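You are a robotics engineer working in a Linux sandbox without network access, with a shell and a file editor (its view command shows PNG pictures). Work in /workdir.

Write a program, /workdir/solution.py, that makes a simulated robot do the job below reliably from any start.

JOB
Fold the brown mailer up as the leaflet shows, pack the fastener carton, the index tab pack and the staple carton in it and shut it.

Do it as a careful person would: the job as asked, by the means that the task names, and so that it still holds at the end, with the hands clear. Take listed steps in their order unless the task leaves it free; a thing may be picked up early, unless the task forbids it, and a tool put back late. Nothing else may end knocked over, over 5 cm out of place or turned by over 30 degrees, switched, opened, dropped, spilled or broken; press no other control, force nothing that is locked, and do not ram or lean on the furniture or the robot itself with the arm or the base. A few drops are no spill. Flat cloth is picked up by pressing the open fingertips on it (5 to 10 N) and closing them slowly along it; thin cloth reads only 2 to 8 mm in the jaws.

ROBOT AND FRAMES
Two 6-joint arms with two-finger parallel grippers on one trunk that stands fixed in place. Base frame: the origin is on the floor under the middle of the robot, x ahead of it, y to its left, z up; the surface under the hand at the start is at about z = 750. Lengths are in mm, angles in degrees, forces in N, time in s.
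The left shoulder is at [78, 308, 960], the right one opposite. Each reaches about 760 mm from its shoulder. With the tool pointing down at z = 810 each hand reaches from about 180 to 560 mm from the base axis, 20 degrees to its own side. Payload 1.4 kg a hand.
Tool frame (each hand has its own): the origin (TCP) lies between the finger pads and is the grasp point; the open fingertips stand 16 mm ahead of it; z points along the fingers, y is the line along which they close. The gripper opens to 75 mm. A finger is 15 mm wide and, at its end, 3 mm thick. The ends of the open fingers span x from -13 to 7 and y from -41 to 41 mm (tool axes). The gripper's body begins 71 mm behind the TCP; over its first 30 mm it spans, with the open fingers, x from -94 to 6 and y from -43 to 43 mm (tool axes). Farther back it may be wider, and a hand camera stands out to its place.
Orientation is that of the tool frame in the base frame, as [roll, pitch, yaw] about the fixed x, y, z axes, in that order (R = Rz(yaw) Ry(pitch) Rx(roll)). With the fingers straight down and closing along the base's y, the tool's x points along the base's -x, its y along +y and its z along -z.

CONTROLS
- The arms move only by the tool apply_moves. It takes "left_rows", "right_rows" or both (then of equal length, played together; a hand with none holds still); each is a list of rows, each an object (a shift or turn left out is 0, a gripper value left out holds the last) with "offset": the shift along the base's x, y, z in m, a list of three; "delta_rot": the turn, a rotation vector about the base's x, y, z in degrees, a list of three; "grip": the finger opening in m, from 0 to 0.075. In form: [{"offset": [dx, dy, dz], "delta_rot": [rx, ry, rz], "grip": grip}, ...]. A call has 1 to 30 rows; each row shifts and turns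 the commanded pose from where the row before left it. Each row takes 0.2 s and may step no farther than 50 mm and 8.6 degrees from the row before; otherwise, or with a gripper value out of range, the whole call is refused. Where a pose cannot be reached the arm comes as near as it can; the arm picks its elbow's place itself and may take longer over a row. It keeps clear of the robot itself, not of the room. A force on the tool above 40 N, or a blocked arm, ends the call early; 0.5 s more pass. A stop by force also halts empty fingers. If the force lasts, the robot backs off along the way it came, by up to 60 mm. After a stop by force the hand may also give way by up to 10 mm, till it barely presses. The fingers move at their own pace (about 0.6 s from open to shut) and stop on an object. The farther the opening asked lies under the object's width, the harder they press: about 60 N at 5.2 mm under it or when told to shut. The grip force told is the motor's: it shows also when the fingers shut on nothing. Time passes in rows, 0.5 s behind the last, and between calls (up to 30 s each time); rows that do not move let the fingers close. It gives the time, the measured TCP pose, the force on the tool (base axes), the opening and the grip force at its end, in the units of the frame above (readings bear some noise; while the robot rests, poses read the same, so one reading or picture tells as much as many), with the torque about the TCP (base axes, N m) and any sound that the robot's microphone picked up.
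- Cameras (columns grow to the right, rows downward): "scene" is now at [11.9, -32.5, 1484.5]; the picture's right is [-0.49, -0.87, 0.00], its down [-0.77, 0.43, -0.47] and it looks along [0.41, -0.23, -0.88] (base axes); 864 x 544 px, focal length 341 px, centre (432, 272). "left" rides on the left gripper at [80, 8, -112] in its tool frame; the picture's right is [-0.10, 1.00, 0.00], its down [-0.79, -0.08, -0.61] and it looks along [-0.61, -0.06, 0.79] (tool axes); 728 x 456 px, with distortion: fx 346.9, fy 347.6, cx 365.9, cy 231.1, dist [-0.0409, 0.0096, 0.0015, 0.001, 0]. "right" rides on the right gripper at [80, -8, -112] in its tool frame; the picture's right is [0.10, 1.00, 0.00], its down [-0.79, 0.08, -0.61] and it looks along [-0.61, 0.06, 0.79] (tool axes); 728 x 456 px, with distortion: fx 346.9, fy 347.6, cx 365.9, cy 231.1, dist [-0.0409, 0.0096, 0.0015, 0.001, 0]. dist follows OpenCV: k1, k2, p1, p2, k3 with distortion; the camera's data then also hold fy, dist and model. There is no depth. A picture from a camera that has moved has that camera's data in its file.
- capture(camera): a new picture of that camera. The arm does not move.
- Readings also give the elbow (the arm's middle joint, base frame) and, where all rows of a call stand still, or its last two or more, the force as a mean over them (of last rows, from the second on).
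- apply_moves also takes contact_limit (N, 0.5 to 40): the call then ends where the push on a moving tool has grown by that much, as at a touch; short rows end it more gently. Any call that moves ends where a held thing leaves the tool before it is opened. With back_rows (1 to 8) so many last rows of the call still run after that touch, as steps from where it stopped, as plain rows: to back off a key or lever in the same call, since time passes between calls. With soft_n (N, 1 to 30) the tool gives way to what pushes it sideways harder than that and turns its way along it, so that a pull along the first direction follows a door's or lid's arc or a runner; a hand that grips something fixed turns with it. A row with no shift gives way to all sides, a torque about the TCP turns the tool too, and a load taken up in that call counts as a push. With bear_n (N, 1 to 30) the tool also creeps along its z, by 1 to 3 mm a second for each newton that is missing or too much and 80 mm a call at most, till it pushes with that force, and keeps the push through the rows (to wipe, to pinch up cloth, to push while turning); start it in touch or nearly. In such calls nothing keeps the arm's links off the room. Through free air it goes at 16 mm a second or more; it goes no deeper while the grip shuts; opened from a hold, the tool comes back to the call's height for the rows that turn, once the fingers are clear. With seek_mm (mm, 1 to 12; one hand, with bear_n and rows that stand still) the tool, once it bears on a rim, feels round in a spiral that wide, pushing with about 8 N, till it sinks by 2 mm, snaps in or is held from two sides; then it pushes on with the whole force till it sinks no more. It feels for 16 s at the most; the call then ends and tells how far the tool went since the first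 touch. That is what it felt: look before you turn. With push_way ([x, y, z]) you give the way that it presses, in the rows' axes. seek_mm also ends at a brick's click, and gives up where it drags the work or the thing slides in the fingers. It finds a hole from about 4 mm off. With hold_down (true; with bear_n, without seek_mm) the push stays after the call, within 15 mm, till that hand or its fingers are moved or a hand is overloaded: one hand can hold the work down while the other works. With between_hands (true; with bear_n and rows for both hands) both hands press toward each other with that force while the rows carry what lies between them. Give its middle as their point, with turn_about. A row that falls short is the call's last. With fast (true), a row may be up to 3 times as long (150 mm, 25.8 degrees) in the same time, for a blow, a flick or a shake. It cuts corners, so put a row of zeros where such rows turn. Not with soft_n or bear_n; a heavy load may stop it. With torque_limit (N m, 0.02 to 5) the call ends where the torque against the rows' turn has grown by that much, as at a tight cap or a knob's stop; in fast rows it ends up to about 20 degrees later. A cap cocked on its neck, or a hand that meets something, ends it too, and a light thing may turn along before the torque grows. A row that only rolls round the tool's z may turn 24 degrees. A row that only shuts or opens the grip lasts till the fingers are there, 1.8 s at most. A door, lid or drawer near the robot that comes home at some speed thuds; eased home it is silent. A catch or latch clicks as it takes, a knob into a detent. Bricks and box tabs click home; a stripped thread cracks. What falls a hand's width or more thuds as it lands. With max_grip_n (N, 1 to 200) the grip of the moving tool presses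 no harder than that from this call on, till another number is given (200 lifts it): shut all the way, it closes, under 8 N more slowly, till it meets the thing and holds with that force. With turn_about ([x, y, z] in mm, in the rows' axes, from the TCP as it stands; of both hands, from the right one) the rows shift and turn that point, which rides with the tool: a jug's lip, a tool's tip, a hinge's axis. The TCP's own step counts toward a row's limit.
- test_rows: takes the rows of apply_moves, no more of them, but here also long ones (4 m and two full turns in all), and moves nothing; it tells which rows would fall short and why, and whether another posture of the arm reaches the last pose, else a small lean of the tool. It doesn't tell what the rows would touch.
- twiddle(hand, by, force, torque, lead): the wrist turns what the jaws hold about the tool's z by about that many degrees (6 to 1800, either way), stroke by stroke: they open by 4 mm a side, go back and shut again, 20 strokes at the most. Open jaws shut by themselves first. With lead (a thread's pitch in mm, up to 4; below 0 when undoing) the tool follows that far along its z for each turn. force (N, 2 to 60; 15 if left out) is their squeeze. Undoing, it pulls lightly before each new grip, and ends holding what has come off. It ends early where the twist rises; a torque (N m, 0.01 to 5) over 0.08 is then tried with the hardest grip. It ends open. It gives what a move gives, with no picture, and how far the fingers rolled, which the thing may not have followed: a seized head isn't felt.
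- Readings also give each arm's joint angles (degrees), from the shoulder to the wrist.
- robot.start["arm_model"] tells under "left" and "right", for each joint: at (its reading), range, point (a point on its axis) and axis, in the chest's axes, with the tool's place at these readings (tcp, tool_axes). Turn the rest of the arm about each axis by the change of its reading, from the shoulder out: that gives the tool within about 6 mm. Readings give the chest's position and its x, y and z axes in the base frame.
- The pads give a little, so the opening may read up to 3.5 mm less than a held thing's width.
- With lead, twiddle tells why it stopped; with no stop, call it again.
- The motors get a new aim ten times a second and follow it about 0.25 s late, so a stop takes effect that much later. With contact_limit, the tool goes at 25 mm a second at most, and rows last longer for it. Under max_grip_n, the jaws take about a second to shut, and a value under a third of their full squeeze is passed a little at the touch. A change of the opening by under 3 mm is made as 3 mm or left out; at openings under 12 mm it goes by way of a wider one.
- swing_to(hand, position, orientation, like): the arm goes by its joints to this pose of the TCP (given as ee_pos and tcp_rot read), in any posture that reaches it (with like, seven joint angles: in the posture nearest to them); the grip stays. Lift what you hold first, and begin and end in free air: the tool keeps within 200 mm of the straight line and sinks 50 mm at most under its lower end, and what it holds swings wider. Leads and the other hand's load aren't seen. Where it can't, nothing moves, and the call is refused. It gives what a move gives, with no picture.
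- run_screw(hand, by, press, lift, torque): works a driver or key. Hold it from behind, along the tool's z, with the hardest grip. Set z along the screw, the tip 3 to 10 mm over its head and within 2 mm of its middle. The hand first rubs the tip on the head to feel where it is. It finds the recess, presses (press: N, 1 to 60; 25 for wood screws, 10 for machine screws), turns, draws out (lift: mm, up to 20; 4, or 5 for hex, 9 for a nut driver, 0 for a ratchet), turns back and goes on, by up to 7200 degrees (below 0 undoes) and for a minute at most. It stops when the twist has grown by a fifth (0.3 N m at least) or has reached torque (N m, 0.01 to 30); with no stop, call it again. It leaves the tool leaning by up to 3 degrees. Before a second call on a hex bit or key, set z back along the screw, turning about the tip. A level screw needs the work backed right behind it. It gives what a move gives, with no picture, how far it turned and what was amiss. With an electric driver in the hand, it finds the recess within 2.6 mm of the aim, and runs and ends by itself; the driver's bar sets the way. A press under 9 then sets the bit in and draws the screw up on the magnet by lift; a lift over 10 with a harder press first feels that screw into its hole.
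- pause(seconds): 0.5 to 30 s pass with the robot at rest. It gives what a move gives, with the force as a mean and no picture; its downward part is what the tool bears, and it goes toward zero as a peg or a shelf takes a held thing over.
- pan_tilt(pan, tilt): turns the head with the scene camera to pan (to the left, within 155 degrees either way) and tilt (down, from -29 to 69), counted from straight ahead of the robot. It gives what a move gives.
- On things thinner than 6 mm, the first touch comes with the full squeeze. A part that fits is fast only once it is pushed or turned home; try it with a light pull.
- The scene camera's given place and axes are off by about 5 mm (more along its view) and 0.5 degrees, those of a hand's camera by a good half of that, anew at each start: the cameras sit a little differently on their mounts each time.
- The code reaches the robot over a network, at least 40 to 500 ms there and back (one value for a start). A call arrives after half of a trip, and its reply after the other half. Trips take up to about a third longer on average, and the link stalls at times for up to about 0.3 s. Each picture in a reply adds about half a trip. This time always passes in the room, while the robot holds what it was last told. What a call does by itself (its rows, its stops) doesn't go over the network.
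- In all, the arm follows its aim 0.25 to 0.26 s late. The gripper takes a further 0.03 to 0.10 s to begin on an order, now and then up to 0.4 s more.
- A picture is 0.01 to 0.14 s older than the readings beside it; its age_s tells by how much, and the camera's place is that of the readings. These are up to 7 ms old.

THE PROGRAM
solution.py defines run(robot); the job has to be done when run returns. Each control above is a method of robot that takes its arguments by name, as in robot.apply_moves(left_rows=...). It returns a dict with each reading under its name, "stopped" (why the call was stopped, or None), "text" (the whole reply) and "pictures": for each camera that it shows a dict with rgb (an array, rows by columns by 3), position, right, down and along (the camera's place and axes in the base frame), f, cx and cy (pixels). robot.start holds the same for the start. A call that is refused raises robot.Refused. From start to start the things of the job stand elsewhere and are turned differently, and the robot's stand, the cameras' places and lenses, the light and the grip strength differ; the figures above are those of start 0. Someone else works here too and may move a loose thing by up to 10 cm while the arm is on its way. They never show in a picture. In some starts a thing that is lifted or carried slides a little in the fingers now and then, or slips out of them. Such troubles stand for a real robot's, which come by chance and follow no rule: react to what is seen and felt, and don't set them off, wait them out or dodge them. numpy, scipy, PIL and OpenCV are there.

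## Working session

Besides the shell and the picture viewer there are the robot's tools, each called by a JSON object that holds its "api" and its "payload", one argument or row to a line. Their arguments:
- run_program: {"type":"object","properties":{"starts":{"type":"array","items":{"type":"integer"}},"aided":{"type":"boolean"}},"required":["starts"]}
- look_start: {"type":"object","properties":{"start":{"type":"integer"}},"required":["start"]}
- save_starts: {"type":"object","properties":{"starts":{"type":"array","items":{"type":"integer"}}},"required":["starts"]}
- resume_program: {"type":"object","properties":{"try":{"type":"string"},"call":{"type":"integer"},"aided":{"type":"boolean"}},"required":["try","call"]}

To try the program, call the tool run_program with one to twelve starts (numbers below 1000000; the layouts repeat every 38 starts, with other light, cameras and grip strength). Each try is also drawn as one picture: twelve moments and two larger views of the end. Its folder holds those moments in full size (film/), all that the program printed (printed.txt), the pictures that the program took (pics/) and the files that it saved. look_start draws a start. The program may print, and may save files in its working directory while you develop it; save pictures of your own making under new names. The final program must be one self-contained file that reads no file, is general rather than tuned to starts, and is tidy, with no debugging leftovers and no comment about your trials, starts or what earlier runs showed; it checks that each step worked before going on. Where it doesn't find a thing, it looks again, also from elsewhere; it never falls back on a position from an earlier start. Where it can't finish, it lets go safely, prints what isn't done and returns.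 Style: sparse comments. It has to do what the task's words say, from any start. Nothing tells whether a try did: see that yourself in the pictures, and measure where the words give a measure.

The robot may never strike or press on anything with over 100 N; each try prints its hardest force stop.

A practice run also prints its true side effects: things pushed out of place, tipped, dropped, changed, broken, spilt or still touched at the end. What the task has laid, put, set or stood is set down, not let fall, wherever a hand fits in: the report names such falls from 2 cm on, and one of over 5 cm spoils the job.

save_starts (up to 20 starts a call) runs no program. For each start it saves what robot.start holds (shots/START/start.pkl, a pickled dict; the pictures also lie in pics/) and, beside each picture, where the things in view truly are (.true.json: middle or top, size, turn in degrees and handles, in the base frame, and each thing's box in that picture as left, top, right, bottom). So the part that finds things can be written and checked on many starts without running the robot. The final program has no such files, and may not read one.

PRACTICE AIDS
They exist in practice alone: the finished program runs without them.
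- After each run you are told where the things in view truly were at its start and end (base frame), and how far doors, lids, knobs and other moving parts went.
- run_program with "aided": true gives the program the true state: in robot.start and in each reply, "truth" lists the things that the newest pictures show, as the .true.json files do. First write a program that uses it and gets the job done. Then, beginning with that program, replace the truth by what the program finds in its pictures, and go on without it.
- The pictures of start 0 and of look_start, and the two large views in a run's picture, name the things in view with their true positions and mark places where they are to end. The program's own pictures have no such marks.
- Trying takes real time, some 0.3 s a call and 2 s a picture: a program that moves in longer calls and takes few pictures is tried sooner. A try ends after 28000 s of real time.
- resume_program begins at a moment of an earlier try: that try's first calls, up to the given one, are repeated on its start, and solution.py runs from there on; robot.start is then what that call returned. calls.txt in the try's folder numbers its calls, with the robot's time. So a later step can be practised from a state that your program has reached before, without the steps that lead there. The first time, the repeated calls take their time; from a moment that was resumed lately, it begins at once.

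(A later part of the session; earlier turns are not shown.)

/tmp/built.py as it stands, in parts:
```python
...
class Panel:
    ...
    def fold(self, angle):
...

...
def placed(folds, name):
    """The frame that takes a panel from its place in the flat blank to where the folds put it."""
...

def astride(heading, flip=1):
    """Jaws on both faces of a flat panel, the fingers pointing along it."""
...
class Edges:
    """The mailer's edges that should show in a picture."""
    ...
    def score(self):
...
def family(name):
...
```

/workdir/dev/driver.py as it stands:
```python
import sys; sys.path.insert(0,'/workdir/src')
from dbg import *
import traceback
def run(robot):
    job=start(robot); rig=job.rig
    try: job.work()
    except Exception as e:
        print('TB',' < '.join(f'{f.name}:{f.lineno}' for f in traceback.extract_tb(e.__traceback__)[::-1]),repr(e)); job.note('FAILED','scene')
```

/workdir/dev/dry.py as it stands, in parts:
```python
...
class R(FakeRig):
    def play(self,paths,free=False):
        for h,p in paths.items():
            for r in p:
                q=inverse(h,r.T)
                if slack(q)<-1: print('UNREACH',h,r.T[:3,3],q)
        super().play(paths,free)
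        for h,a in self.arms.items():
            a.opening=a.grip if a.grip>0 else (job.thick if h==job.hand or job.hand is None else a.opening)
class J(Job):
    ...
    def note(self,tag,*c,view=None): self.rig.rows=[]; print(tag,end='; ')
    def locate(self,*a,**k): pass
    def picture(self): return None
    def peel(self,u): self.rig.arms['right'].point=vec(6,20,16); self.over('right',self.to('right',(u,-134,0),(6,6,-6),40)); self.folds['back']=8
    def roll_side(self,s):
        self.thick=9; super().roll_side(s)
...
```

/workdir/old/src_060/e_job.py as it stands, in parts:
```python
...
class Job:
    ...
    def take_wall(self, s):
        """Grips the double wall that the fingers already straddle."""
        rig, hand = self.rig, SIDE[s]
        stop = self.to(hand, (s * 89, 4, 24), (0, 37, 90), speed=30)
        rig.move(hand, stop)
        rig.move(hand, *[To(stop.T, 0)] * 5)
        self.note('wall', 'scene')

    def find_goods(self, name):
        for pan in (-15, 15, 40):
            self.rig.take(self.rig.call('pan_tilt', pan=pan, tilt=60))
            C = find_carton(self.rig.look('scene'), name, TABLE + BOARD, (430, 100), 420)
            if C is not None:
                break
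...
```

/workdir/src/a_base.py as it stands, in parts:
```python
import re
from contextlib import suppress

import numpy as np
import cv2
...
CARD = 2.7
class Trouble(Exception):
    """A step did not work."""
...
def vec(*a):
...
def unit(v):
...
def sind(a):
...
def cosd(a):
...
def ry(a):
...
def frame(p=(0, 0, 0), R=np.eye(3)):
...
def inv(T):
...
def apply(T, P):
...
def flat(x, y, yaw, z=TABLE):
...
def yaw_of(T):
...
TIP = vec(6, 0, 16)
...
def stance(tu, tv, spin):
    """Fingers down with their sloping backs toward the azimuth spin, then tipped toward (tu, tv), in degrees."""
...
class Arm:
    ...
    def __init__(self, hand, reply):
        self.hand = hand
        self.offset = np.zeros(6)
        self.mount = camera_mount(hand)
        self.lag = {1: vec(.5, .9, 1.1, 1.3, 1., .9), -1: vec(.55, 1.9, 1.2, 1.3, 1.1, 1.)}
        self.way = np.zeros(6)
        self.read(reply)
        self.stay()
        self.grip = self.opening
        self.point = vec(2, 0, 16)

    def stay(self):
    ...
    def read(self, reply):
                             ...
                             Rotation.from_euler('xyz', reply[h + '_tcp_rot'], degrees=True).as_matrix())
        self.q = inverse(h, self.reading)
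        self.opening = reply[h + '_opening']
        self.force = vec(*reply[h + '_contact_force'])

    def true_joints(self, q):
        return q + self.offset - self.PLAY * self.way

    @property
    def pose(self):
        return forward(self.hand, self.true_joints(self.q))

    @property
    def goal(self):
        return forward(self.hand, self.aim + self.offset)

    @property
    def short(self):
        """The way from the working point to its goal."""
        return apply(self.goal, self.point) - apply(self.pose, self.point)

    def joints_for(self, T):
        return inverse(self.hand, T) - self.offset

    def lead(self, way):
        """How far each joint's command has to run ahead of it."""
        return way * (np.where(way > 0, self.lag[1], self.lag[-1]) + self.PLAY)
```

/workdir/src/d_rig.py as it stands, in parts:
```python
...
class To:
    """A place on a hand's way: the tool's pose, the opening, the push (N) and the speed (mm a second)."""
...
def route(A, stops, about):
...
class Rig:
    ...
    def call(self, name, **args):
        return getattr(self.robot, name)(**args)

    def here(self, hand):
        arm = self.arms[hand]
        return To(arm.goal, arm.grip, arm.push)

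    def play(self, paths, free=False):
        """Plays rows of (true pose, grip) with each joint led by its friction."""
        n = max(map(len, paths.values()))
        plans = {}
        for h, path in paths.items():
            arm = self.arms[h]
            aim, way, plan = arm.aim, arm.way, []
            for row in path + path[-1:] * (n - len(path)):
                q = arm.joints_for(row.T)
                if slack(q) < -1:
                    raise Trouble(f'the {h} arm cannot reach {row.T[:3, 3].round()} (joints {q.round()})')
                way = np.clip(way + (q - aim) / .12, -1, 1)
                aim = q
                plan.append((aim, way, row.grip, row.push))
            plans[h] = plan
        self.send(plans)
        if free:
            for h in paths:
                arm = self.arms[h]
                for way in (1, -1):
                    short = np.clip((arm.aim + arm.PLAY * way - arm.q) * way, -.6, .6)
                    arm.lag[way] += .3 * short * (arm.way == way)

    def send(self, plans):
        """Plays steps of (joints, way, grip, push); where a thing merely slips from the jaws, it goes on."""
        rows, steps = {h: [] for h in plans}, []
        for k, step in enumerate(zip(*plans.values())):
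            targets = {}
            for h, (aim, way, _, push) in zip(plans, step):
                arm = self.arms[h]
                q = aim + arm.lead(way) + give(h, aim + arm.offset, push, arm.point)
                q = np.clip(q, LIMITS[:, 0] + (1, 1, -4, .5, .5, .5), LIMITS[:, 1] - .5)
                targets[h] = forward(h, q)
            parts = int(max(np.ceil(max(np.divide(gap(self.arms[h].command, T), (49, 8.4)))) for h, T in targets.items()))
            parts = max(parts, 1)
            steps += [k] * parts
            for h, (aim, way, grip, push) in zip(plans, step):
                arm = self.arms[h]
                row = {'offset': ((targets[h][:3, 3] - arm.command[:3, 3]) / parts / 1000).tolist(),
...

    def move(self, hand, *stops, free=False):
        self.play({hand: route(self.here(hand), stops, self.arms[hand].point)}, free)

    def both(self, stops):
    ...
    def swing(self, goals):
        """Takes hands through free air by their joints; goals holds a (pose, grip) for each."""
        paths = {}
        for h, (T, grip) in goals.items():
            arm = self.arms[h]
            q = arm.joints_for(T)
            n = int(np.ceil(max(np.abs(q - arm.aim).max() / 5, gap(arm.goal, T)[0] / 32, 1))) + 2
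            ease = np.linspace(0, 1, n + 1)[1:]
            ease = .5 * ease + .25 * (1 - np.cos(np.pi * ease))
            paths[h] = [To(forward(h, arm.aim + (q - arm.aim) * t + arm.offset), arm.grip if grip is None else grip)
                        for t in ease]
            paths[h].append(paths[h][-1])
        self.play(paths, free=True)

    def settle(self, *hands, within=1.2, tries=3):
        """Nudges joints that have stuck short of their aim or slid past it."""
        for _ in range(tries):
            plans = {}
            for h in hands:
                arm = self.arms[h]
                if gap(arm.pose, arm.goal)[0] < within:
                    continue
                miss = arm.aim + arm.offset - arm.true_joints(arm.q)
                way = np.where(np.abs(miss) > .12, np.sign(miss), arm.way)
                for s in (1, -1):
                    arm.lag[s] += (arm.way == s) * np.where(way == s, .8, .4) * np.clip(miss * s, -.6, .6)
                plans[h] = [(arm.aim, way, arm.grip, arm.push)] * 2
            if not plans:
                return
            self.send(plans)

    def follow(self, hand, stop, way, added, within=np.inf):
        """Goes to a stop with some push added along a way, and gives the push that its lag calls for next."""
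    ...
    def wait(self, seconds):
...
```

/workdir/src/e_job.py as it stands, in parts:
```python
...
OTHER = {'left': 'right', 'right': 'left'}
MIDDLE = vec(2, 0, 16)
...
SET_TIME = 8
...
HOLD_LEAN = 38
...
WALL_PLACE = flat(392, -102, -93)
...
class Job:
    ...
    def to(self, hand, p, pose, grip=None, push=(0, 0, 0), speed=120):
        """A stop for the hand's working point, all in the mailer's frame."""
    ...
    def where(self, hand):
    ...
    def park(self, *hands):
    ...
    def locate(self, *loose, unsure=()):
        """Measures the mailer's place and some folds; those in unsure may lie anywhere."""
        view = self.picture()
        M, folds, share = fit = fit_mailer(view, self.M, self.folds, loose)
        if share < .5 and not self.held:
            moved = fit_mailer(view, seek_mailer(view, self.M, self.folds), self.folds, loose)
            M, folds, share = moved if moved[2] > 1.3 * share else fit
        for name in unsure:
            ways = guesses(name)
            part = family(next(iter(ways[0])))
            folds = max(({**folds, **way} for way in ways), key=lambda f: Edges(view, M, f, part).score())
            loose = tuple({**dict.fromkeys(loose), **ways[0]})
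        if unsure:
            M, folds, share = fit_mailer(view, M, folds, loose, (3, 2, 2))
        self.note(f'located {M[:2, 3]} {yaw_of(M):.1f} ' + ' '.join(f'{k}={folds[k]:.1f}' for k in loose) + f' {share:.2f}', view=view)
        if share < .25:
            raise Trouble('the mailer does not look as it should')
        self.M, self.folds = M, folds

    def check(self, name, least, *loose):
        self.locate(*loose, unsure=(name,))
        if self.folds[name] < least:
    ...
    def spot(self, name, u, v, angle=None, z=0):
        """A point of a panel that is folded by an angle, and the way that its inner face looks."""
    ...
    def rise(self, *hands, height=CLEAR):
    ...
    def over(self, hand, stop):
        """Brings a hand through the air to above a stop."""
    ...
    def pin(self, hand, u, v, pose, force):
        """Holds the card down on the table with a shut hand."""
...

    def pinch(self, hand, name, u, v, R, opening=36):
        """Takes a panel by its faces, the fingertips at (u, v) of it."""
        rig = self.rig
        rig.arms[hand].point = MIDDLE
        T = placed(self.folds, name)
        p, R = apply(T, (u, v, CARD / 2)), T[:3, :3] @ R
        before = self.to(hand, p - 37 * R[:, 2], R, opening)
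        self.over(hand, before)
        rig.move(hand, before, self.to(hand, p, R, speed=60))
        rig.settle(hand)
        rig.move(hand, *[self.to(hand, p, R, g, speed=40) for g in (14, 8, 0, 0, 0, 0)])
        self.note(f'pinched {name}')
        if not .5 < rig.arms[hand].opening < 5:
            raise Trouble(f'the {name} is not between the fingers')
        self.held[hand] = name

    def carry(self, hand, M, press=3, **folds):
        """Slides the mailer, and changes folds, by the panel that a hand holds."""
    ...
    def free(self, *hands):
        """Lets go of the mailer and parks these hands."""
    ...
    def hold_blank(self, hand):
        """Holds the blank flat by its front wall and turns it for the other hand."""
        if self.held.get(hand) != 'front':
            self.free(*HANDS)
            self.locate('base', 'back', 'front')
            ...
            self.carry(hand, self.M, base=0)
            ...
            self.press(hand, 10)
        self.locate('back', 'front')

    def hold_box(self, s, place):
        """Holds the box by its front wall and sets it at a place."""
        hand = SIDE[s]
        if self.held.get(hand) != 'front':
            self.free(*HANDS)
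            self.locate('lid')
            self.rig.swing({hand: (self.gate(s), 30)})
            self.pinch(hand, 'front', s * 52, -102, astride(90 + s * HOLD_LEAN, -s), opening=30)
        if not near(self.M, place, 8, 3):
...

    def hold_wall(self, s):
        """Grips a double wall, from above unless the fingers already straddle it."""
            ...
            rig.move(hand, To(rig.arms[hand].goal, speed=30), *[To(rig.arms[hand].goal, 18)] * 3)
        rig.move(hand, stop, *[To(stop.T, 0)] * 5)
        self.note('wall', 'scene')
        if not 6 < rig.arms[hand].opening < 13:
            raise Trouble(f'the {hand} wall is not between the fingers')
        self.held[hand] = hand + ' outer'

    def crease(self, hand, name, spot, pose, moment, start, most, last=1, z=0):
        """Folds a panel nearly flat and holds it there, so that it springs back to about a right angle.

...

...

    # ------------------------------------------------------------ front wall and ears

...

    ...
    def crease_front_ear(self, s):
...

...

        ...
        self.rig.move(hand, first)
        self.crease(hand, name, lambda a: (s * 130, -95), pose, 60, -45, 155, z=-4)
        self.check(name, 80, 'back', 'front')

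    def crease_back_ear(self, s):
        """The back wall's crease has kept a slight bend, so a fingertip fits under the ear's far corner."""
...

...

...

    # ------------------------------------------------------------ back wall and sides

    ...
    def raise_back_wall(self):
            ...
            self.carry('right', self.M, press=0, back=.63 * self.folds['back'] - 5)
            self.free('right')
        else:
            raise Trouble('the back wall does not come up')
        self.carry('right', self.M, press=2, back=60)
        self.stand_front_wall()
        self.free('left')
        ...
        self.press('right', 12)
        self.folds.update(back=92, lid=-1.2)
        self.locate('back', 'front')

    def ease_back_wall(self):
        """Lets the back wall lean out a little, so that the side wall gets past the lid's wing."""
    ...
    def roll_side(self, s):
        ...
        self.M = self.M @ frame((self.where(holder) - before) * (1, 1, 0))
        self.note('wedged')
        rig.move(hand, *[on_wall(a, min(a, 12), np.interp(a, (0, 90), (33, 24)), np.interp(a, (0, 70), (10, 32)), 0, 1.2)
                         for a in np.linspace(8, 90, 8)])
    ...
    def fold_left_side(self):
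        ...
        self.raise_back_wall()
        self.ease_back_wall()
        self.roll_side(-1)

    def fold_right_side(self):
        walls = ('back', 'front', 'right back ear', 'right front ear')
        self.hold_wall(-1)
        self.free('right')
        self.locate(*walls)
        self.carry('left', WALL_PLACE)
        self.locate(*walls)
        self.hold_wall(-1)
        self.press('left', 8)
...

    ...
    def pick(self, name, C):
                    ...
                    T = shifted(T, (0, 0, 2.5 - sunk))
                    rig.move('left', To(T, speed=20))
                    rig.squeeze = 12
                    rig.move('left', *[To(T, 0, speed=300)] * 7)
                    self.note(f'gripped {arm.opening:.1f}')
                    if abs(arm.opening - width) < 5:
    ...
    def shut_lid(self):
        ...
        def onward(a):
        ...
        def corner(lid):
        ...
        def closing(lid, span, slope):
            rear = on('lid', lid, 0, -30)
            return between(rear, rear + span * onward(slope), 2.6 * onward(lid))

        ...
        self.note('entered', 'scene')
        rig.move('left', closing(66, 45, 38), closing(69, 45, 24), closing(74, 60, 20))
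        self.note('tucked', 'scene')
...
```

```bash
cd /workdir; cp -r src old/src_063; cat > /tmp/p.py <<'E'
def sub(f,a,b):
    s=open(f).read(); assert s.count(a)==1,(f,a,s.count(a)); open(f,'w').write(s.replace(a,b))
A,D,J='src/a_base.py','src/d_rig.py','src/e_job.py'
sub(A,'''        self.lag = {1: vec(.5, .9, 1.1, 1.3, 1., .9), -1: vec(.55, 1.9, 1.2, 1.3, 1.1, 1.)}
        self.way = np.zeros(6)
''','''        self.way, self.rub, self.bias, self.trim = np.zeros((4, 6))
''')
sub(A,'''    def lead(self, way):
        """How far each joint's command has to run ahead of it."""
        return way * (np.where(way > 0, self.lag[1], self.lag[-1]) + self.PLAY)
''','''    @property
    def miss(self):
        return self.aim + self.offset - self.true_joints(self.q)

    def lead(self, q, way):
        """How far each joint's command has to run ahead of it; friction and sag grow with its load."""
        upper, fore, hand = sind(q[1]), cosd(q[1] + q[2] - 104), cosd(q[1] + q[2] + q[3] - 90)
        load = vec(0, upper + .55 * fore + .2 * hand, fore + .3 * hand, hand, 0, 0)
        friction = vec(.43, .41, .22, 1.26, 1.03, 1) + vec(0, 1.14, .85, .34, 0, 0) * np.abs(load)
        return way * (friction + self.rub + self.PLAY) - vec(0, .19, .24, 0, 0, 0) * load + self.bias + self.trim

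    def learn(self):
        """After a way through free air, splits what each joint missed into a lasting and a passing part."""
        miss = np.clip(self.miss, -1, 1) * (np.abs(self.way) == 1)
        self.rub, self.bias, self.trim = self.rub + .04 * miss * self.way, self.bias + .06 * miss, .45 * miss
''')
sub(D,"def play(self, paths, free=False):","def play(self, paths):")
sub(D,'''        self.send(plans)
        if free:
            for h in paths:
                arm = self.arms[h]
                for way in (1, -1):
                    short = np.clip((arm.aim + arm.PLAY * way - arm.q) * way, -.6, .6)
                    arm.lag[way] += .3 * short * (arm.way == way)
''','''        self.send(plans)
''')
sub(D,"arm.lead(way)","arm.lead(aim, way)")
sub(D,'''    def move(self, hand, *stops, free=False):
        self.play({hand: route(self.here(hand), stops, self.arms[hand].point)}, free)
''','''    def move(self, hand, *stops):
        self.both({hand: stops})
''')
sub(D,'''            paths[h].append(paths[h][-1])
        self.play(paths, free=True)
''','''            paths[h].append(paths[h][-1])
            arm.trim = np.zeros(6)
        self.play(paths)
        for h in goals:
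            self.arms[h].learn()
''')
sub(D,'''                miss = arm.aim + arm.offset - arm.true_joints(arm.q)
                way = np.where(np.abs(miss) > .12, np.sign(miss), arm.way)
                for s in (1, -1):
                    arm.lag[s] += (arm.way == s) * np.where(way == s, .8, .4) * np.clip(miss * s, -.6, .6)
''','''                miss = np.clip(arm.miss, -.7, .7)
                way = np.where(np.abs(miss) > .12, np.sign(miss), arm.way)
                arm.trim = np.clip(arm.trim + np.where(way == arm.way, .8, .4) * miss, -1.3, 1.3)
''')
sub(D,'''        return getattr(self.robot, name)(**args)
''','''        try:
            return getattr(self.robot, name)(**args)
        except self.robot.Refused as refusal:
            for arm in self.arms.values():
                arm.stay()
            raise Trouble(f'{name} was refused: {refusal}') from None
''')
# vision
sub(J,'''            folds = max(({**folds, **way} for way in ways), key=lambda f: Edges(view, M, f, part).score())
''','''            scores = np.array([Edges(view, M, {**folds, **way}, part).score() for way in ways])
            unexpected = np.array([abs(way[name] - self.folds[name]) > 22 for way in ways])
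            folds = {**folds, **ways[np.argmax(scores - .32 * np.abs(scores) * unexpected)]}
''')
sub(J,'''        self.M, self.folds = M, folds

    def check''','''        self.M, self.folds = M, folds
        return view

    def check''')
sub(J,'''    def pinch(self, hand, name, u, v, R, opening=36):
        """Takes a panel by its faces, the fingertips at (u, v) of it."""
        rig = self.rig
        rig.arms[hand].point = MIDDLE
        T = placed(self.folds, name)
        p, R = apply(T, (u, v, CARD / 2)), T[:3, :3] @ R
        before = self.to(hand, p - 37 * R[:, 2], R, opening)
        self.over(hand, before)
        rig.move(hand, before, self.to(hand, p, R, speed=60))
        rig.settle(hand)
''','''    def pinch(self, hand, name, u, v, R, opening=36, onto=None):
        """Takes a panel by its faces, the fingertips at (u, v) of it; they come along their own axis or along onto."""
        rig = self.rig
        rig.arms[hand].point = MIDDLE
        T = placed(self.folds, name)
        p, R = apply(T, (u, v, CARD / 2)), T[:3, :3] @ R
        before = self.to(hand, p - 37 * (R[:, 2] if onto is None else vec(*onto)), R, opening)
        self.over(hand, before)
        rig.move(hand, before, self.to(hand, p, R, speed=60))
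        rig.settle(hand)
''')
sub(J,"astride(90 + s * HOLD_LEAN, -s), opening=30)","astride(90 + s * HOLD_LEAN, -s), 30, onto=(0, 0, -1))")
# creasing
a=open(J).read(); i=a.index('    def crease(self'); k=a.index('    # ------------------------------------------------------------ front wall and ears')
a=a[:i]+'''    def crease(self, hand, name, spot, pose, moment, start, most, last=1, z=0, watched=False):
        """Folds a panel nearly flat and holds it there, so that it springs back to about a right angle.

        A fingertip pushes on its outer face; its spot and pose depend on the angle. A watched fold adapts the push
        step by step and follows the mailer where the holding hand gives way."""
        rig, holder = self.rig, self.rig.arms[OTHER[hand]]
        grasp = inv(holder.pose) @ self.M

        def stop(a, share=1):
            p, inward = self.spot(name, *spot(a), a, z)
            lever = (vec(*spot(a), 0) - PANELS[name].pivot) @ PANELS[name].out
            return self.to(hand, p, pose(a), push=share * moment / lever * inward, speed=50)

        def track():
            if watched:
                X = holder.pose @ grasp
                self.M = flat(X[0, 3], X[1, 3], yaw_of(X))

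        angles, added = np.linspace(start, most, 12), 0
        stepwise = watched & (angles < 125)
        for a in angles[stepwise]:
            added = rig.follow(hand, stop(a), unit(stop(a).push), np.clip(added, -.8, 1.2), within=7)
            track()
            self.note(f'ear {a:.0f} {added:.1f} {rig.arms[hand].short @ unit(stop(a).push):.1f}')
        rig.move(hand, *[stop(a, np.interp(a, (most - 30, most), (1, last))) for a in angles[~stepwise]])
        rig.wait(SET_TIME)
        self.note(f'flat {name}')
        rig.move(hand, *[stop(a, share) for a, share in ((most - 15, .8), (130, .5), (110, .2), (90, 0), (78, 0))])
        track()
        self.folds[name] = 93
        self.rise(hand)
        self.park(hand)

'''+a[k:]
i=a.index('    def crease_back_ear'); k=a.index('    # ------------------------------------------------------------ back wall and sides')
a=a[:i]+'''    def lift_back_ear(self, s, pose):
        """The back wall's crease has kept a slight bend, so a fingertip fits under the ear's far corner."""
        rig, hand, name, v = self.rig, SIDE[s], SIDE[s] + ' back ear', 102

        def on_edge(a):
            p, inward = self.spot(name, s * 138, v, a, -3)
            return self.to(hand, p, pose, push=1.6 * inward + 1.5 * vec(-s * cosd(a), 0, -sind(a)), speed=35)

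        self.over(hand, self.to(hand, (s * 156, v, 0), pose, 0))
        rig.move(hand, self.to(hand, (s * 156, v, 12), pose, speed=90))
        rig.settle(hand)
        rig.move(hand, self.to(hand, (s * 154, v, 1), pose, push=(0, 0, -2), speed=18))
        for force in (2.5, 4, 5.5):
            rig.move(hand, self.to(hand, (s * 137, v, 1), pose, push=(-s * force, 0, -1.5), speed=18))
            self.note(f'wedged {force}')
            if s * self.where(hand)[0] < 148:
                break
        rig.move(hand, *map(on_edge, (6, 18, 30, 42, 54, 62)))
        rig.wait(SET_TIME / 2)
        self.note('lifted')
        rig.move(hand, self.to(hand, (s * 135, v, 70), pose, speed=50))

    def crease_back_ear(self, s):
        rig, hand, name, v = self.rig, SIDE[s], SIDE[s] + ' back ear', 92

        def pose(a):
            return stance(-s * np.interp(a, (20, 160), (33, 25)), 13 if s > 0 else 8, 90 if s > 0 else 80)

        if s > 0:
            self.hold_blank('left')
        else:
            self.pin('right', 45, 25, (0, 6, 0), 16)
            self.locate('back', 'front')
        rig.arms[hand].point = TIP
        if self.folds[name] < 20:
            self.lift_back_ear(s, pose(0))
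            rig.move(hand, self.to(hand, (s * 160, v, 60), pose(0)))
        else:
            self.over(hand, self.to(hand, (s * 160, v, 0), pose(0), 0))
        rig.move(hand, self.to(hand, (s * 160, v, 25), pose(0), speed=90), self.to(hand, (s * 150, v, 7), pose(0), speed=50))
        self.note('beside')
        self.crease(hand, name, lambda a: (s * np.interp(a, (110, 160), (122, 130)), v), pose, 48, 10, 163, last=1.25, z=-3,
                    watched=True)
        self.check(name, 68, 'back', 'front')

'''+a[k:]
open(J,'w').write(a)
sub(J,'''pose, 60, -45, 155, z=-4)
        self.check(name, 80, 'back', 'front')''','''pose, 60, -45, 155, z=-4, watched=True)
        self.check(name, 68, 'back', 'front')''')
# back wall
sub(J,"self.carry('right', self.M, press=2, back=60)","self.carry('right', self.M, press=2, back=60, **{name: 88})")
sub(J,'''        self.folds.update(back=92, lid=-1.2)
        self.locate('back', 'front')
''','''        self.folds.update(back=92, lid=-1.2)
''')
sub(J,'''            self.locate('back', 'front')
            off = 88 - self.folds['back']
            if abs(off) < 1:
                return
            turn = self.M @ PANELS['back'].fold(np.clip(off, -4, 4)) @ inv(self.M)
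            self.rig.move('right', To(turn @ arm.goal, push=arm.push, speed=20))
        if abs(off) > 4:
            raise Trouble('the back wall does not stand upright')
''','''            view = self.locate('back', 'front', 'left outer')
            self.folds['back'] = max(np.arange(60, 97, .5), key=lambda a: Edges(
                view, self.M, {**self.folds, 'back': a}, ('lid', 'flap', 'left wing')).score())
            self.note(f'back {self.folds["back"]}')
            off = 87.7 - self.folds['back']
            if abs(off) < 1.3 or off > 10:
                break
            turn = self.M @ PANELS['back'].fold(np.clip(off, -4, 4)) @ inv(self.M)
            self.rig.move('right', To(turn @ arm.goal, push=arm.push, speed=20))
        if abs(off) > 3.5:
            raise Trouble('the back wall does not stand upright')
''')
a=open(J).read(); i=a.index('    def roll_side'); k=a.index("        self.note('wedged')\n")+len("        self.note('wedged')\n")
a=a[:i]+'''    def side_stop(self, s, u, z, tu, tv, opening=0, push=(0, 0, 0), speed=50):
        """A stop at a side wall, for the tip of the finger that is nearer to the box's middle."""
        R = stance(-s * tu, tv, 90)
        return self.to(SIDE[s], (s * u, -2, z) + (opening / 2 + 1.5) * R[:, 1] * np.sign(s * R[0, 1]), R, opening, push, speed)

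    def wedge_side(self, s):
        """One hand tilts the box, which lifts a side's far edge off the table; the other puts its fingertips under it."""
        rig, hand, holder, finger = self.rig, SIDE[s], SIDE[-s], partial(self.side_stop, s)
        rig.arms[hand].point = TIP
        held, before = rig.here(holder), self.where(holder)
        edge = self.M @ frame((-s * 93, 0, 0))
        tilted = edge @ frame(R=ry(-s * 4.5)) @ inv(edge) @ held.T
        self.over(hand, finger(254, 0, 33, 10))
        rig.both({hand: [finger(254, 14, 33, 10, speed=90)], holder: [To(tilted, push=held.push / 2, speed=15)]})
        rig.settle(hand)
        self.note('tilted')
        rig.move(hand, finger(250, 4, 33, 10, speed=25), finger(222, 4, 33, 10, speed=25))
        rig.move(holder, To(held.T, push=held.push, speed=15))
        self.M = self.M @ frame((self.where(holder) - before) * (1, 1, 0))
        self.folds[hand + ' outer'] = 5
        self.note('wedged')

    def roll_side(self, s):
        """Stands an outer wall up, rolls the inner wall over the ears and presses its tabs into their slots."""
        rig, hand, finger = self.rig, SIDE[s], partial(self.side_stop, s)
        arm, clicks = rig.arms[hand], rig.clicks
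        outer, top, inner = family(hand + ' outer')

        def on_wall(a, rolled, tu, tv, opening, force):
            T = placed({outer: a, top: rolled / 2, inner: rolled / 2}, inner)
            p = apply(T, (s * (np.interp(a, (10, 70), (222, 205)) + np.interp(rolled, (90, 170), (0, 14))), 0, -1.5))
            return finger(s * p[0], p[2], tu, tv, opening, force * T[:3, 2], 35)

'''+a[k:]
open(J,'w').write(a)
sub(J,'''        self.ease_back_wall()
        self.roll_side(-1)
''','''        self.ease_back_wall()
        self.wedge_side(-1)
        self.ease_back_wall()
        self.roll_side(-1)
        self.grip_wall('left')
''')
sub(J,'''        self.hold_wall(-1)
        self.free('right')
        self.locate(*walls)
        self.carry('left', WALL_PLACE)
''','''        self.free('right')
        self.locate(*walls)
        self.hold_wall(-1)
        self.carry('left', WALL_PLACE)
''')
sub(J,'''        self.locate(*walls)
        self.roll_side(1)
''','''        self.locate(*walls)
        self.wedge_side(1)
        self.roll_side(1)
''')
sub(J,'''        rig.move(hand, stop, *[To(stop.T, 0)] * 5)
        self.note('wall', 'scene')
        if not 6 < rig.arms[hand].opening < 13:
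''','''        rig.move(hand, stop)
        self.grip_wall(hand)

    def grip_wall(self, hand):
        rig = self.rig
        rig.move(hand, *[To(rig.arms[hand].goal, 0)] * 5)
        self.note('wall', 'scene')
        if not 6 < rig.arms[hand].opening < 13:
''')
sub(A,"from contextlib import suppress\n","from contextlib import suppress\nfrom functools import partial\n")
# goods, lid
sub(J,'''                    rig.move('left', To(T, speed=20))
                    rig.squeeze = 12
''','''                    rig.move('left', To(T, speed=20))
                    rig.settle('left', within=3.5, tries=2)
                    rig.squeeze = 12
''')
sub(J,"rear + span * onward(slope), 2.6 * onward(lid))","rear + span * onward(slope), 3.8 * onward(lid))")
sub(J,"closing(66, 45, 38), closing(69, 45, 24), closing(74, 60, 20))","closing(68, 45, 36), closing(72, 45, 22), closing(77, 60, 20))")
E
python3 /tmp/p.py; sed -i 's/def play(self,paths,free=False)/def play(self,paths)/; s/super().play(paths,free)/super().play(paths)/' dev/dry.py; cat dev/fake.py | head -40
```

```text
"""Offline check of the job's moves: joint slack, stand keep-out, hand-hand, table, panels."""
import sys; sys.path.insert(0,'/workdir/src')
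from dbg import *
from dbg import _sph,_link
def hand_cloud(hand,opening,step=4.):
    P=[]
    for s in (1,-1):
        for (z0,b0,t0),(z1,b1,t1) in zip(FIN,FIN[1:]):
            for t in np.arange(0,1,step/max(abs(z1-z0),abs(b1-b0))):
                z,b,th=z0+(z1-z0)*t,b0+(b1-b0)*t,t0+(t1-t0)*t
                for x in np.linspace(b,6.5,int((6.5-b)/step)+2):
                    P+=[(x,s*opening/2,z),(x,s*(opening/2+th),z)]
    nf=len(P); g=lambda a,b: np.linspace(a,b,int(abs(b-a)/7)+2)
    def box(x0,x1,y0,y1,z0,z1):
        return [(x,y,z) for x in g(x0,x1) for y in g(y0,y1) for z in g(z0,z1) if x in (x0,x1) or y in (y0,y1) or z in (z0,z1)]
    m=1 if hand=='left' else -1
    P+=box(-94,6,-43,43,-101,-71)+box(-75,-13,-31,31,-190,-101)+box(6,75,-8,8,-130,-114)+box(68,106,8*m-21,8*m+21,-142,-104)
    return np.array(P,float),nf
_clouds={}
def cloud(hand,opening):
    k=(hand,round(opening))
    if k not in _clouds: _clouds[k]=hand_cloud(*k)
    return _clouds[k]
def panel_gap(P,folds,name):
    Q=apply(inv(placed(folds,name)),P); O=PANELS[name].outline; A,B=O,np.roll(O,-1,0); D=B-A
    w=Q[:,None,:2]-A; t=np.clip((w*D).sum(-1)/(D*D).sum(-1),0,1); d=np.linalg.norm(w-t[...,None]*D,axis=-1).min(1)
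    cr=((A[:,1]>Q[:,None,1])!=(B[:,1]>Q[:,None,1]))&(Q[:,None,0]<A[:,0]+(Q[:,None,1]-A[:,1])*D[:,0]/(D[:,1]+1e-12))
    d=np.where(cr.sum(1)%2,-d,d); h=np.abs(Q[:,2]-CARD/2)-CARD/2
    return np.where((d>0)|(h>0),np.hypot(np.maximum(d,0),np.maximum(h,0)),np.maximum(d,h))
def stretch(q):
    return .5*(516.2-np.sqrt(264**2+252.2**2+2*264*252.2*cosd(max(q[2]-13.76,0))))-2 if q[2]>13.76 else q[2]-16
class FakeRobot:
    start={'left_ee_pos':[281.4,425.5,959.9],'left_tcp_rot':[-180,-2,-179.4],'left_opening':75,'left_contact_force':[0,0,0],
           'right_ee_pos':[351.7,-178.8,962.4],'right_tcp_rot':[178.9,.3,-179.3],'right_opening':75,'right_contact_force':[0,0,0]}
class FakeRig(Rig):
    def __init__(self):
        super().__init__(FakeRobot); self.rows=[]; self.history=[]
        for h,a in self.arms.items(): a.aim=a.q=inverse(h,PARK[h])
    def play(self,paths,free=False):
        n=max(map(len,paths.values()))
```

```bash
cd /workdir; sed -i 's/def play(self,paths,free=False)/def play(self,paths)/' dev/fake.py; sed -i 's/    def locate(self,\*a,\*\*k): pass/    def locate(self,*a,**k): pass\n    def ease_back_wall(self): pass/' dev/dry.py; python3 dev/dry.py 2>&1 | cut -c1-250 | tail -50; cp dev/driver.py solution.py
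```

```text
## the front wall
pinned left; pinned; flat front; {}

## the left back ear
pinned right; wedged 2.5; lifted; beside; ear 10 0.0 0.0; ear 24 0.0 0.0; ear 38 0.0 0.0; ear 52 0.0 0.0; ear 66 0.0 0.0; ear 80 0.0 0.0; ear 93 0.0 0.0; ear 107 0.0 0.0; ear 121 0.0 0.0; flat left back ear; {'right': 'base'}

## the left front ear
pinched front; ear -45 0.0 0.0; ear -27 0.0 0.0; ear -9 0.0 0.0; ear 10 0.0 0.0; ear 28 0.0 0.0; ear 46 0.0 0.0; ear 64 0.0 0.0; ear 82 0.0 0.0; ear 100 0.0 0.0; ear 119 0.0 0.0; flat left front ear; {'right': 'front'}

## the right front ear
pinched front; ear -45 0.0 0.0; ear -27 0.0 0.0; ear -9 0.0 0.0; ear 10 0.0 0.0; ear 28 0.0 0.0; ear 46 0.0 0.0; ear 64 0.0 0.0; ear 82 0.0 0.0; ear 100 0.0 0.0; ear 119 0.0 0.0; flat right front ear; {'left': 'front'}

## the right back ear
wedged 2.5; lifted; beside; ear 10 0.0 0.0; ear 24 0.0 0.0; ear 38 0.0 0.0; ear 52 0.0 0.0; ear 66 0.0 0.0; ear 80 0.0 0.0; ear 93 0.0 0.0; ear 107 0.0 0.0; ear 121 0.0 0.0; flat right back ear; {'left': 'front'}

## the back wall and the left side
pinched right back ear; pinched right back ear; front 93.0; front 88.7; tilted; wedged; upright; rolling 0.0 0.0; rolling 0.0 0.0; rolling 0.0 0.0; deep; squeezed; pressed 3 0; pressed 14 0; pressed 14 0; pressed 19 0; squeezed; pressed 3 0; pressed 

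## the right side
wall; wall; tilted; wedged; upright; rolling 0.0 0.0; rolling 0.0 0.0; rolling 0.0 0.0; deep; squeezed; pressed 3 0; pressed 14 0; pressed 14 0; pressed 19 0; squeezed; pressed 3 0; pressed 14 0; pressed 14 0; pressed 19 0; {'left': 'left outer'}

## packing the fastener carton
wall; carton [400. 190. 758.] 88.0 [400. 190. 758.] 88.0; hover  [400. 190. 758.] 88.0; sunk 10.0; gripped 42.0; over 42.0; down; {}

## packing the index tab pack
carton [400. 190. 758.] 88.0 [400. 190. 758.] 88.0; hover  [400. 190. 758.] 88.0; sunk 10.0; gripped 45.0; over 45.0; down; {}

## packing the staple carton
carton [400. 190. 758.] 88.0 [400. 190. 758.] 88.0; hover  [400. 190. 758.] 88.0; sunk 10.0; gripped 38.0; over 38.0; down; {}

## the right wing
pinched front; behind; wing 14 0.0 0.0; wing 25 0.0 0.0; wing 36 0.0 0.0; wing 48 0.0 0.0; wing 60 0.0 0.0; wing 75 0.0 0.0; wing 90 0.0 0.0; squeezed; {'left': 'front'}

## the tuck flap
pinched front; pinched; bent; {'right': 'front'}

## the left wing
behind; wing 14 0.0 0.0; wing 25 0.0 0.0; wing 36 0.0 0.0; wing 48 0.0 0.0; wing 60 0.0 0.0; wing 75 0.0 0.0; wing 90 0.0 0.0; squeezed; {'right': 'front'}

## shutting the lid
above; pushed; lid 5.0 0.0 0.0; lid 11.0 0.0 0.0; lid 17.0 0.0 0.0; lid 23.0 0.0 0.0; lid 29.0 0.0 0.0; lid 35.0 0.0 0.0; lid 41.0 0.0 0.0; lid 47.0 0.0 0.0; lid 53.0 0.0 0.0; lid 59.0 0.0 0.0; lid 65.0 0.0 0.0; entered; tucked; down; pressed; {}
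```

{"api": "run_program", "payload": {
  "starts": [76,77,78,79],
  "aided": true
}}

```text
start 76: the program ran to its end; ended at 1067 s after 571 calls; force stops 0; side effects: none; picture: runs/064_start76/film.png
truly, at the start (base frame, mm): brown mailer middle [455.0, -299.0, 751.0], turned -12.0 degrees; fastener carton middle [379.0, 147.0, 766.0], turned -94.0 degrees; brown mailer inside top [456.0, -295.0, 753.0], turned -12.0 degrees; index tab pack middle [464.0, 147.0, 766.0], turned -90.0 degrees; staple carton middle [549.0, 147.0, 766.0], turned -87.0 degrees; brown mailer left wall top middle [293.0, -264.0, 751.0], turned to -0.0 degrees (shut 90.0, open 0.0); brown mailer left outer wall middle [330.0, -272.0, 751.0], turned to -0.0 degrees (shut 90.0, open 0.0); brown mailer left inner wall middle [257.0, -255.0, 751.0], turned to -0.0 degrees (shut 90.0, open 0.0); brown mailer left back ear middle [362.0, -186.0, 751.0], turned to 0.0 degrees (shut 90.0, open 0.0); brown mailer left front ear middle [323.0, -363.0, 751.0], turned to -0.0 degrees (shut 90.0, open 0.0); brown mailer left lid wing middle [390.0, -98.0, 751.0], turned to 0.0 degrees (shut 90.0, open 0.0); brown mailer back wall middle [475.0, -209.0, 751.0], turned to -0.0 degrees (shut 90.0, open 0.0); brown mailer front wall middle [435.0, -389.0, 751.0], turned to 0.0 degrees (shut 90.0, open 0.0); brown mailer lid middle [495.0, -121.0, 751.0], turned to 0.0 degrees (shut 90.0, open 0.0); brown mailer right back ear middle [588.0, -236.0, 751.0], turned to 0.0 degrees (shut 90.0, open 0.0); brown mailer right outer wall middle [580.0, -327.0, 751.0], turned to -0.0 degrees (shut 90.0, open 0.0)
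truly, at the end (base frame, mm): brown mailer middle [416.0, -104.0, 751.0], turned -82.0 degrees; index tab pack middle [422.0, -107.0, 778.0], turned -81.0 degrees; staple carton middle [419.0, -105.0, 794.0], turned -81.0 degrees; brown mailer right front ear middle [397.0, -198.0, 785.0], turned to 89.5 degrees (shut 90.0, open 0.0); brown mailer right wall top middle [429.0, -194.0, 821.0], turned to 86.2 degrees (shut 90.0, open 0.0); brown mailer right outer wall middle [429.0, -197.0, 786.0], turned to 89.6 degrees (shut 90.0, open 0.0); brown mailer right inner wall middle [428.0, -190.0, 787.0], turned to 93.2 degrees (shut 90.0, open 0.0); brown mailer right lid wing middle [428.0, -183.0, 793.0], turned to 95.8 degrees (shut 90.0, open 0.0); brown mailer right back ear middle [459.0, -189.0, 784.0], turned to 89.5 degrees (shut 90.0, open 0.0); brown mailer front wall middle [358.0, -113.0, 786.0], turned to 89.3 degrees (shut 90.0, open 0.0); brown mailer tuck flap middle [361.0, -112.0, 785.0], turned to 88.4 degrees (shut 90.0, open 0.0); brown mailer lid middle [416.0, -104.0, 818.0], turned to 91.3 degrees (shut 90.0, open 0.0); cleaning drawer middle [413.0, -650.0, 637.0], slid to 0.0 (shut 0.0, open 270.0); goods board middle [464.0, 147.0, 754.0], turned -90.0 degrees; brown mailer back wall middle [472.0, -96.0, 786.0], turned to 91.1 degrees (shut 90.0, open 0.0)
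truly, parts that move: brown mailer left wall top turns from 90 (shut) to 0 (open) degrees: -0 at the start, -0.2 to 90 on the way, 81.8 at the end; brown mailer left outer wall turns from 90 (shut) to 0 (open) degrees: -0 at the start, -1.4 to 90.4 on the way, 89.7 at the end; brown mailer left inner wall turns from 90 (shut) to 0 (open) degrees: -0 at the start, -0.1 to 109.7 on the way, 97.6 at the end; brown mailer left back ear turns from 90 (shut) to 0 (open) degrees: 0 at the start, -0.2 to 167.1 on the way, 89.5 at the end; brown mailer left front ear turns from 90 (shut) to 0 (open) degrees: -0 at the start, -55.7 to 157.4 on the way, 89.7 at the end; brown mailer left lid wing turns from 90 (shut) to 0 (open) degrees: 0 at the start, 0 to 163.9 on the way, 97.4 at the end; brown mailer back wall turns from 90 (shut) to 0 (open) degrees: -0 at the start, -0 to 91.1 on the way, 91.1 at the end; brown mailer front wall turns from 90 (shut) to 0 (open) degrees: 0 at the start, 0 to 154.3 on the way, 89.3 at the end

start 77: the program ran to its end; ended at 1035 s after 543 calls; force stops 0; side effects: none; picture: runs/064_start77/film.png
truly, at the start (base frame, mm): brown mailer middle [374.0, -171.0, 751.0], turned -98.0 degrees; fastener carton middle [305.0, 196.0, 766.0], turned -94.0 degrees; brown mailer inside top [378.0, -172.0, 753.0], turned -98.0 degrees; index tab pack middle [390.0, 196.0, 766.0], turned -91.0 degrees; staple carton middle [475.0, 195.0, 766.0], turned -87.0 degrees; goods board middle [390.0, 196.0, 754.0], turned -91.0 degrees; brown mailer front wall middle [284.0, -158.0, 751.0], turned to 0.0 degrees (shut 90.0, open 0.0); brown mailer left inner wall middle [403.0, 30.0, 751.0], turned to 0.0 degrees (shut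 90.0, open 0.0); brown mailer left front ear middle [301.0, -44.0, 751.0], turned to -0.0 degrees (shut 90.0, open 0.0); brown mailer left wall top middle [398.0, -7.0, 751.0], turned to 0.0 degrees (shut 90.0, open 0.0); brown mailer right front ear middle [269.0, -273.0, 751.0], turned to -0.0 degrees (shut 90.0, open 0.0); brown mailer left outer wall middle [392.0, -44.0, 751.0], turned to -0.0 degrees (shut 90.0, open 0.0); brown mailer right outer wall middle [357.0, -298.0, 751.0], turned to -0.0 degrees (shut 90.0, open 0.0); brown mailer back wall middle [466.0, -184.0, 751.0], turned to -0.0 degrees (shut 90.0, open 0.0); brown mailer right wall top middle [351.0, -335.0, 751.0], turned to 0.0 degrees (shut 90.0, open 0.0); brown mailer left back ear middle [480.0, -69.0, 751.0], turned to 0.0 degrees (shut 90.0, open 0.0)
truly, at the end (base frame, mm): brown mailer middle [407.0, -105.0, 751.0], turned -82.0 degrees; fastener carton middle [412.0, -107.0, 761.0], turned -81.0 degrees; brown mailer inside top [411.0, -104.0, 753.0], turned -82.0 degrees; index tab pack middle [409.0, -111.0, 778.0], turned -81.0 degrees; staple carton middle [412.0, -110.0, 794.0], turned -80.0 degrees; brown mailer right front ear middle [389.0, -199.0, 785.0], turned to 89.5 degrees (shut 90.0, open 0.0); brown mailer right wall top middle [420.0, -194.0, 821.0], turned to 88.1 degrees (shut 90.0, open 0.0); brown mailer right outer wall middle [421.0, -197.0, 786.0], turned to 89.6 degrees (shut 90.0, open 0.0); brown mailer right inner wall middle [420.0, -190.0, 787.0], turned to 91.3 degrees (shut 90.0, open 0.0); brown mailer right lid wing middle [420.0, -182.0, 793.0], turned to 98.7 degrees (shut 90.0, open 0.0); goods board middle [390.0, 196.0, 754.0], turned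 -91.0 degrees; cleaning drawer middle [313.0, -600.0, 637.0], slid to 0.0 (shut 0.0, open 270.0); brown mailer right back ear middle [451.0, -189.0, 784.0], turned to 89.5 degrees (shut 90.0, open 0.0); brown mailer front wall middle [350.0, -113.0, 786.0], turned to 89.3 degrees (shut 90.0, open 0.0); brown mailer tuck flap middle [353.0, -113.0, 785.0], turned to 88.4 degrees (shut 90.0, open 0.0); brown mailer lid middle [408.0, -105.0, 818.0], turned to 91.3 degrees (shut 90.0, open 0.0)
truly, parts that move: brown mailer front wall turns from 90 (shut) to 0 (open) degrees: 0 at the start, 0 to 154.9 on the way, 89.3 at the end; brown mailer left inner wall turns from 90 (shut) to 0 (open) degrees: 0 at the start, 0 to 109.7 on the way, 97.5 at the end; brown mailer left front ear turns from 90 (shut) to 0 (open) degrees: -0 at the start, -57.7 to 162.6 on the way, 89.8 at the end; brown mailer left wall top turns from 90 (shut) to 0 (open) degrees: 0 at the start, 0 to 97.9 on the way, 81.8 at the end; brown mailer right front ear turns from 90 (shut) to 0 (open) degrees: -0 at the start, -52.6 to 162.7 on the way, 89.5 at the end; brown mailer left outer wall turns from 90 (shut) to 0 (open) degrees: -0 at the start, -1 to 90.5 on the way, 89.7 at the end; brown mailer right outer wall turns from 90 (shut) to 0 (open) degrees: -0 at the start, -0 to 90.4 on the way, 89.6 at the end; brown mailer back wall turns from 90 (shut) to 0 (open) degrees: -0 at the start, -0 to 92.4 on the way, 91.1 at the end

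start 78: the program ran to its end; ended at 1093 s after 544 calls; force stops 0; side effects: none; picture: runs/064_start78/film.png
truly, at the start (base frame, mm): brown mailer middle [481.0, -269.0, 751.0], turned -79.0 degrees; fastener carton middle [440.0, 90.0, 766.0], turned -93.0 degrees; brown mailer inside top [485.0, -268.0, 753.0], turned -79.0 degrees; index tab pack middle [525.0, 90.0, 766.0], turned -90.0 degrees; staple carton middle [610.0, 90.0, 766.0], turned -87.0 degrees; brown mailer front wall middle [391.0, -287.0, 751.0], turned to 0.0 degrees (shut 90.0, open 0.0); brown mailer right front ear middle [415.0, -400.0, 751.0], turned to -0.0 degrees (shut 90.0, open 0.0); brown mailer left front ear middle [370.0, -173.0, 751.0], turned to -0.0 degrees (shut 90.0, open 0.0); brown mailer right outer wall middle [506.0, -394.0, 751.0], turned to -0.0 degrees (shut 90.0, open 0.0); brown mailer left outer wall middle [456.0, -143.0, 751.0], turned to -0.0 degrees (shut 90.0, open 0.0); brown mailer right wall top middle [513.0, -432.0, 751.0], turned to 0.0 degrees (shut 90.0, open 0.0); brown mailer left wall top middle [449.0, -106.0, 751.0], turned to 0.0 degrees (shut 90.0, open 0.0); brown mailer back wall middle [571.0, -251.0, 751.0], turned to -0.0 degrees (shut 90.0, open 0.0); brown mailer right inner wall middle [521.0, -468.0, 751.0], turned to 0.0 degrees (shut 90.0, open 0.0); brown mailer right back ear middle [592.0, -365.0, 751.0], turned to 0.0 degrees (shut 90.0, open 0.0); brown mailer left inner wall middle [441.0, -70.0, 751.0], turned to 0.0 degrees (shut 90.0, open 0.0)
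truly, at the end (base frame, mm): brown mailer middle [409.0, -104.0, 751.0], turned -82.0 degrees; index tab pack middle [415.0, -109.0, 778.0], turned -81.0 degrees; staple carton middle [411.0, -116.0, 794.0], turned -81.0 degrees; brown mailer right front ear middle [390.0, -197.0, 785.0], turned to 89.5 degrees (shut 90.0, open 0.0); brown mailer right wall top middle [422.0, -193.0, 821.0], turned to 81.4 degrees (shut 90.0, open 0.0); brown mailer right outer wall middle [423.0, -196.0, 786.0], turned to 89.7 degrees (shut 90.0, open 0.0); brown mailer right inner wall middle [422.0, -189.0, 788.0], turned to 98.0 degrees (shut 90.0, open 0.0); brown mailer right lid wing middle [422.0, -181.0, 793.0], turned to 97.3 degrees (shut 90.0, open 0.0); brown mailer right back ear middle [453.0, -188.0, 784.0], turned to 89.5 degrees (shut 90.0, open 0.0); brown mailer front wall middle [352.0, -112.0, 786.0], turned to 89.3 degrees (shut 90.0, open 0.0); brown mailer tuck flap middle [355.0, -112.0, 785.0], turned to 88.4 degrees (shut 90.0, open 0.0); brown mailer lid middle [410.0, -104.0, 818.0], turned to 91.3 degrees (shut 90.0, open 0.0); brown mailer back wall middle [466.0, -96.0, 786.0], turned to 91.1 degrees (shut 90.0, open 0.0)
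truly, parts that move: brown mailer front wall turns from 90 (shut) to 0 (open) degrees: 0 at the start, 0 to 154.5 on the way, 89.3 at the end; brown mailer right front ear turns from 90 (shut) to 0 (open) degrees: -0 at the start, -50.7 to 161.8 on the way, 89.5 at the end; brown mailer left front ear turns from 90 (shut) to 0 (open) degrees: -0 at the start, -56.4 to 158.6 on the way, 89.9 at the end; brown mailer right outer wall turns from 90 (shut) to 0 (open) degrees: -0 at the start, -0 to 90.4 on the way, 89.7 at the end; brown mailer left outer wall turns from 90 (shut) to 0 (open) degrees: -0 at the start, -0.8 to 90.4 on the way, 89.6 at the end; brown mailer right wall top turns from 90 (shut) to 0 (open) degrees: 0 at the start, 0 to 98.1 on the way, 81.4 at the end; brown mailer left wall top turns from 90 (shut) to 0 (open) degrees: 0 at the start, 0 to 98 on the way, 83.9 at the end; brown mailer back wall turns from 90 (shut) to 0 (open) degrees: -0 at the start, -0 to 92.4 on the way, 91.1 at the end

start 79: the program ran to its end; ended at 1175 s after 542 calls; force stops 0; side effects: none; picture: runs/064_start79/film.png
truly, at the start (base frame, mm): brown mailer middle [498.0, -301.0, 751.0], turned -58.0 degrees; fastener carton middle [390.0, 90.0, 766.0], turned -93.0 degrees; brown mailer inside top [502.0, -299.0, 753.0], turned -58.0 degrees; index tab pack middle [475.0, 90.0, 766.0], turned -90.0 degrees; staple carton middle [560.0, 90.0, 766.0], turned -87.0 degrees; brown mailer left front ear middle [360.0, -252.0, 751.0], turned to -0.0 degrees (shut 90.0, open 0.0); brown mailer left outer wall middle [430.0, -193.0, 751.0], turned to -0.0 degrees (shut 90.0, open 0.0); brown mailer left wall top middle [409.0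, -161.0, 751.0], turned to 0.0 degrees (shut 90.0, open 0.0); brown mailer front wall middle [421.0, -350.0, 751.0], turned to 0.0 degrees (shut 90.0, open 0.0); brown mailer left inner wall middle [389.0, -129.0, 751.0], turned to 0.0 degrees (shut 90.0, open 0.0); brown mailer left back ear middle [513.0, -155.0, 751.0], turned to 0.0 degrees (shut 90.0, open 0.0); brown mailer back wall middle [576.0, -251.0, 751.0], turned to -0.0 degrees (shut 90.0, open 0.0); brown mailer right front ear middle [484.0, -447.0, 751.0], turned to -0.0 degrees (shut 90.0, open 0.0); brown mailer right outer wall middle [567.0, -409.0, 751.0], turned to -0.0 degrees (shut 90.0, open 0.0); brown mailer left lid wing middle [594.0, -112.0, 751.0], turned to 0.0 degrees (shut 90.0, open 0.0); brown mailer right wall top middle [587.0, -441.0, 751.0], turned to 0.0 degrees (shut 90.0, open 0.0)
truly, at the end (base frame, mm): brown mailer middle [394.0, -111.0, 751.0], turned -82.0 degrees; brown mailer inside top [398.0, -110.0, 753.0], turned -82.0 degrees; index tab pack middle [400.0, -112.0, 778.0], turned -79.0 degrees; staple carton middle [399.0, -112.0, 794.0], turned -80.0 degrees; brown mailer right front ear middle [375.0, -205.0, 785.0], turned to 89.5 degrees (shut 90.0, open 0.0); brown mailer right wall top middle [407.0, -200.0, 821.0], turned to 88.5 degrees (shut 90.0, open 0.0); brown mailer right outer wall middle [408.0, -203.0, 786.0], turned to 89.6 degrees (shut 90.0, open 0.0); brown mailer right inner wall middle [407.0, -196.0, 787.0], turned to 90.9 degrees (shut 90.0, open 0.0); brown mailer right lid wing middle [407.0, -189.0, 793.0], turned to 97.2 degrees (shut 90.0, open 0.0); brown mailer right back ear middle [438.0, -195.0, 784.0], turned to 89.5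 degrees (shut 90.0, open 0.0); brown mailer front wall middle [337.0, -119.0, 786.0], turned to 89.3 degrees (shut 90.0, open 0.0); brown mailer tuck flap middle [340.0, -119.0, 785.0], turned to 88.4 degrees (shut 90.0, open 0.0); brown mailer lid middle [394.0, -111.0, 818.0], turned to 91.3 degrees (shut 90.0, open 0.0); cleaning drawer middle [413.0, -700.0, 637.0], slid to 0.0 (shut 0.0, open 270.0); brown mailer back wall middle [450.0, -103.0, 786.0], turned to 91.1 degrees (shut 90.0, open 0.0)
truly, parts that move: brown mailer left front ear turns from 90 (shut) to 0 (open) degrees: -0 at the start, -58.3 to 159.5 on the way, 89.8 at the end; brown mailer left outer wall turns from 90 (shut) to 0 (open) degrees: -0 at the start, -1.2 to 90.5 on the way, 89.6 at the end; brown mailer left wall top turns from 90 (shut) to 0 (open) degrees: 0 at the start, 0 to 98 on the way, 83.3 at the end; brown mailer front wall turns from 90 (shut) to 0 (open) degrees: 0 at the start, 0 to 155 on the way, 89.3 at the end; brown mailer left inner wall turns from 90 (shut) to 0 (open) degrees: 0 at the start, 0 to 108.9 on the way, 96.1 at the end; brown mailer left back ear turns from 90 (shut) to 0 (open) degrees: 0 at the start, -0.3 to 161.5 on the way, 89.5 at the end; brown mailer back wall turns from 90 (shut) to 0 (open) degrees: -0 at the start, -0 to 91.9 on the way, 91.1 at the end; brown mailer right front ear turns from 90 (shut) to 0 (open) degrees: -0 at the start, -52.6 to 162.1 on the way, 89.5 at the end
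```

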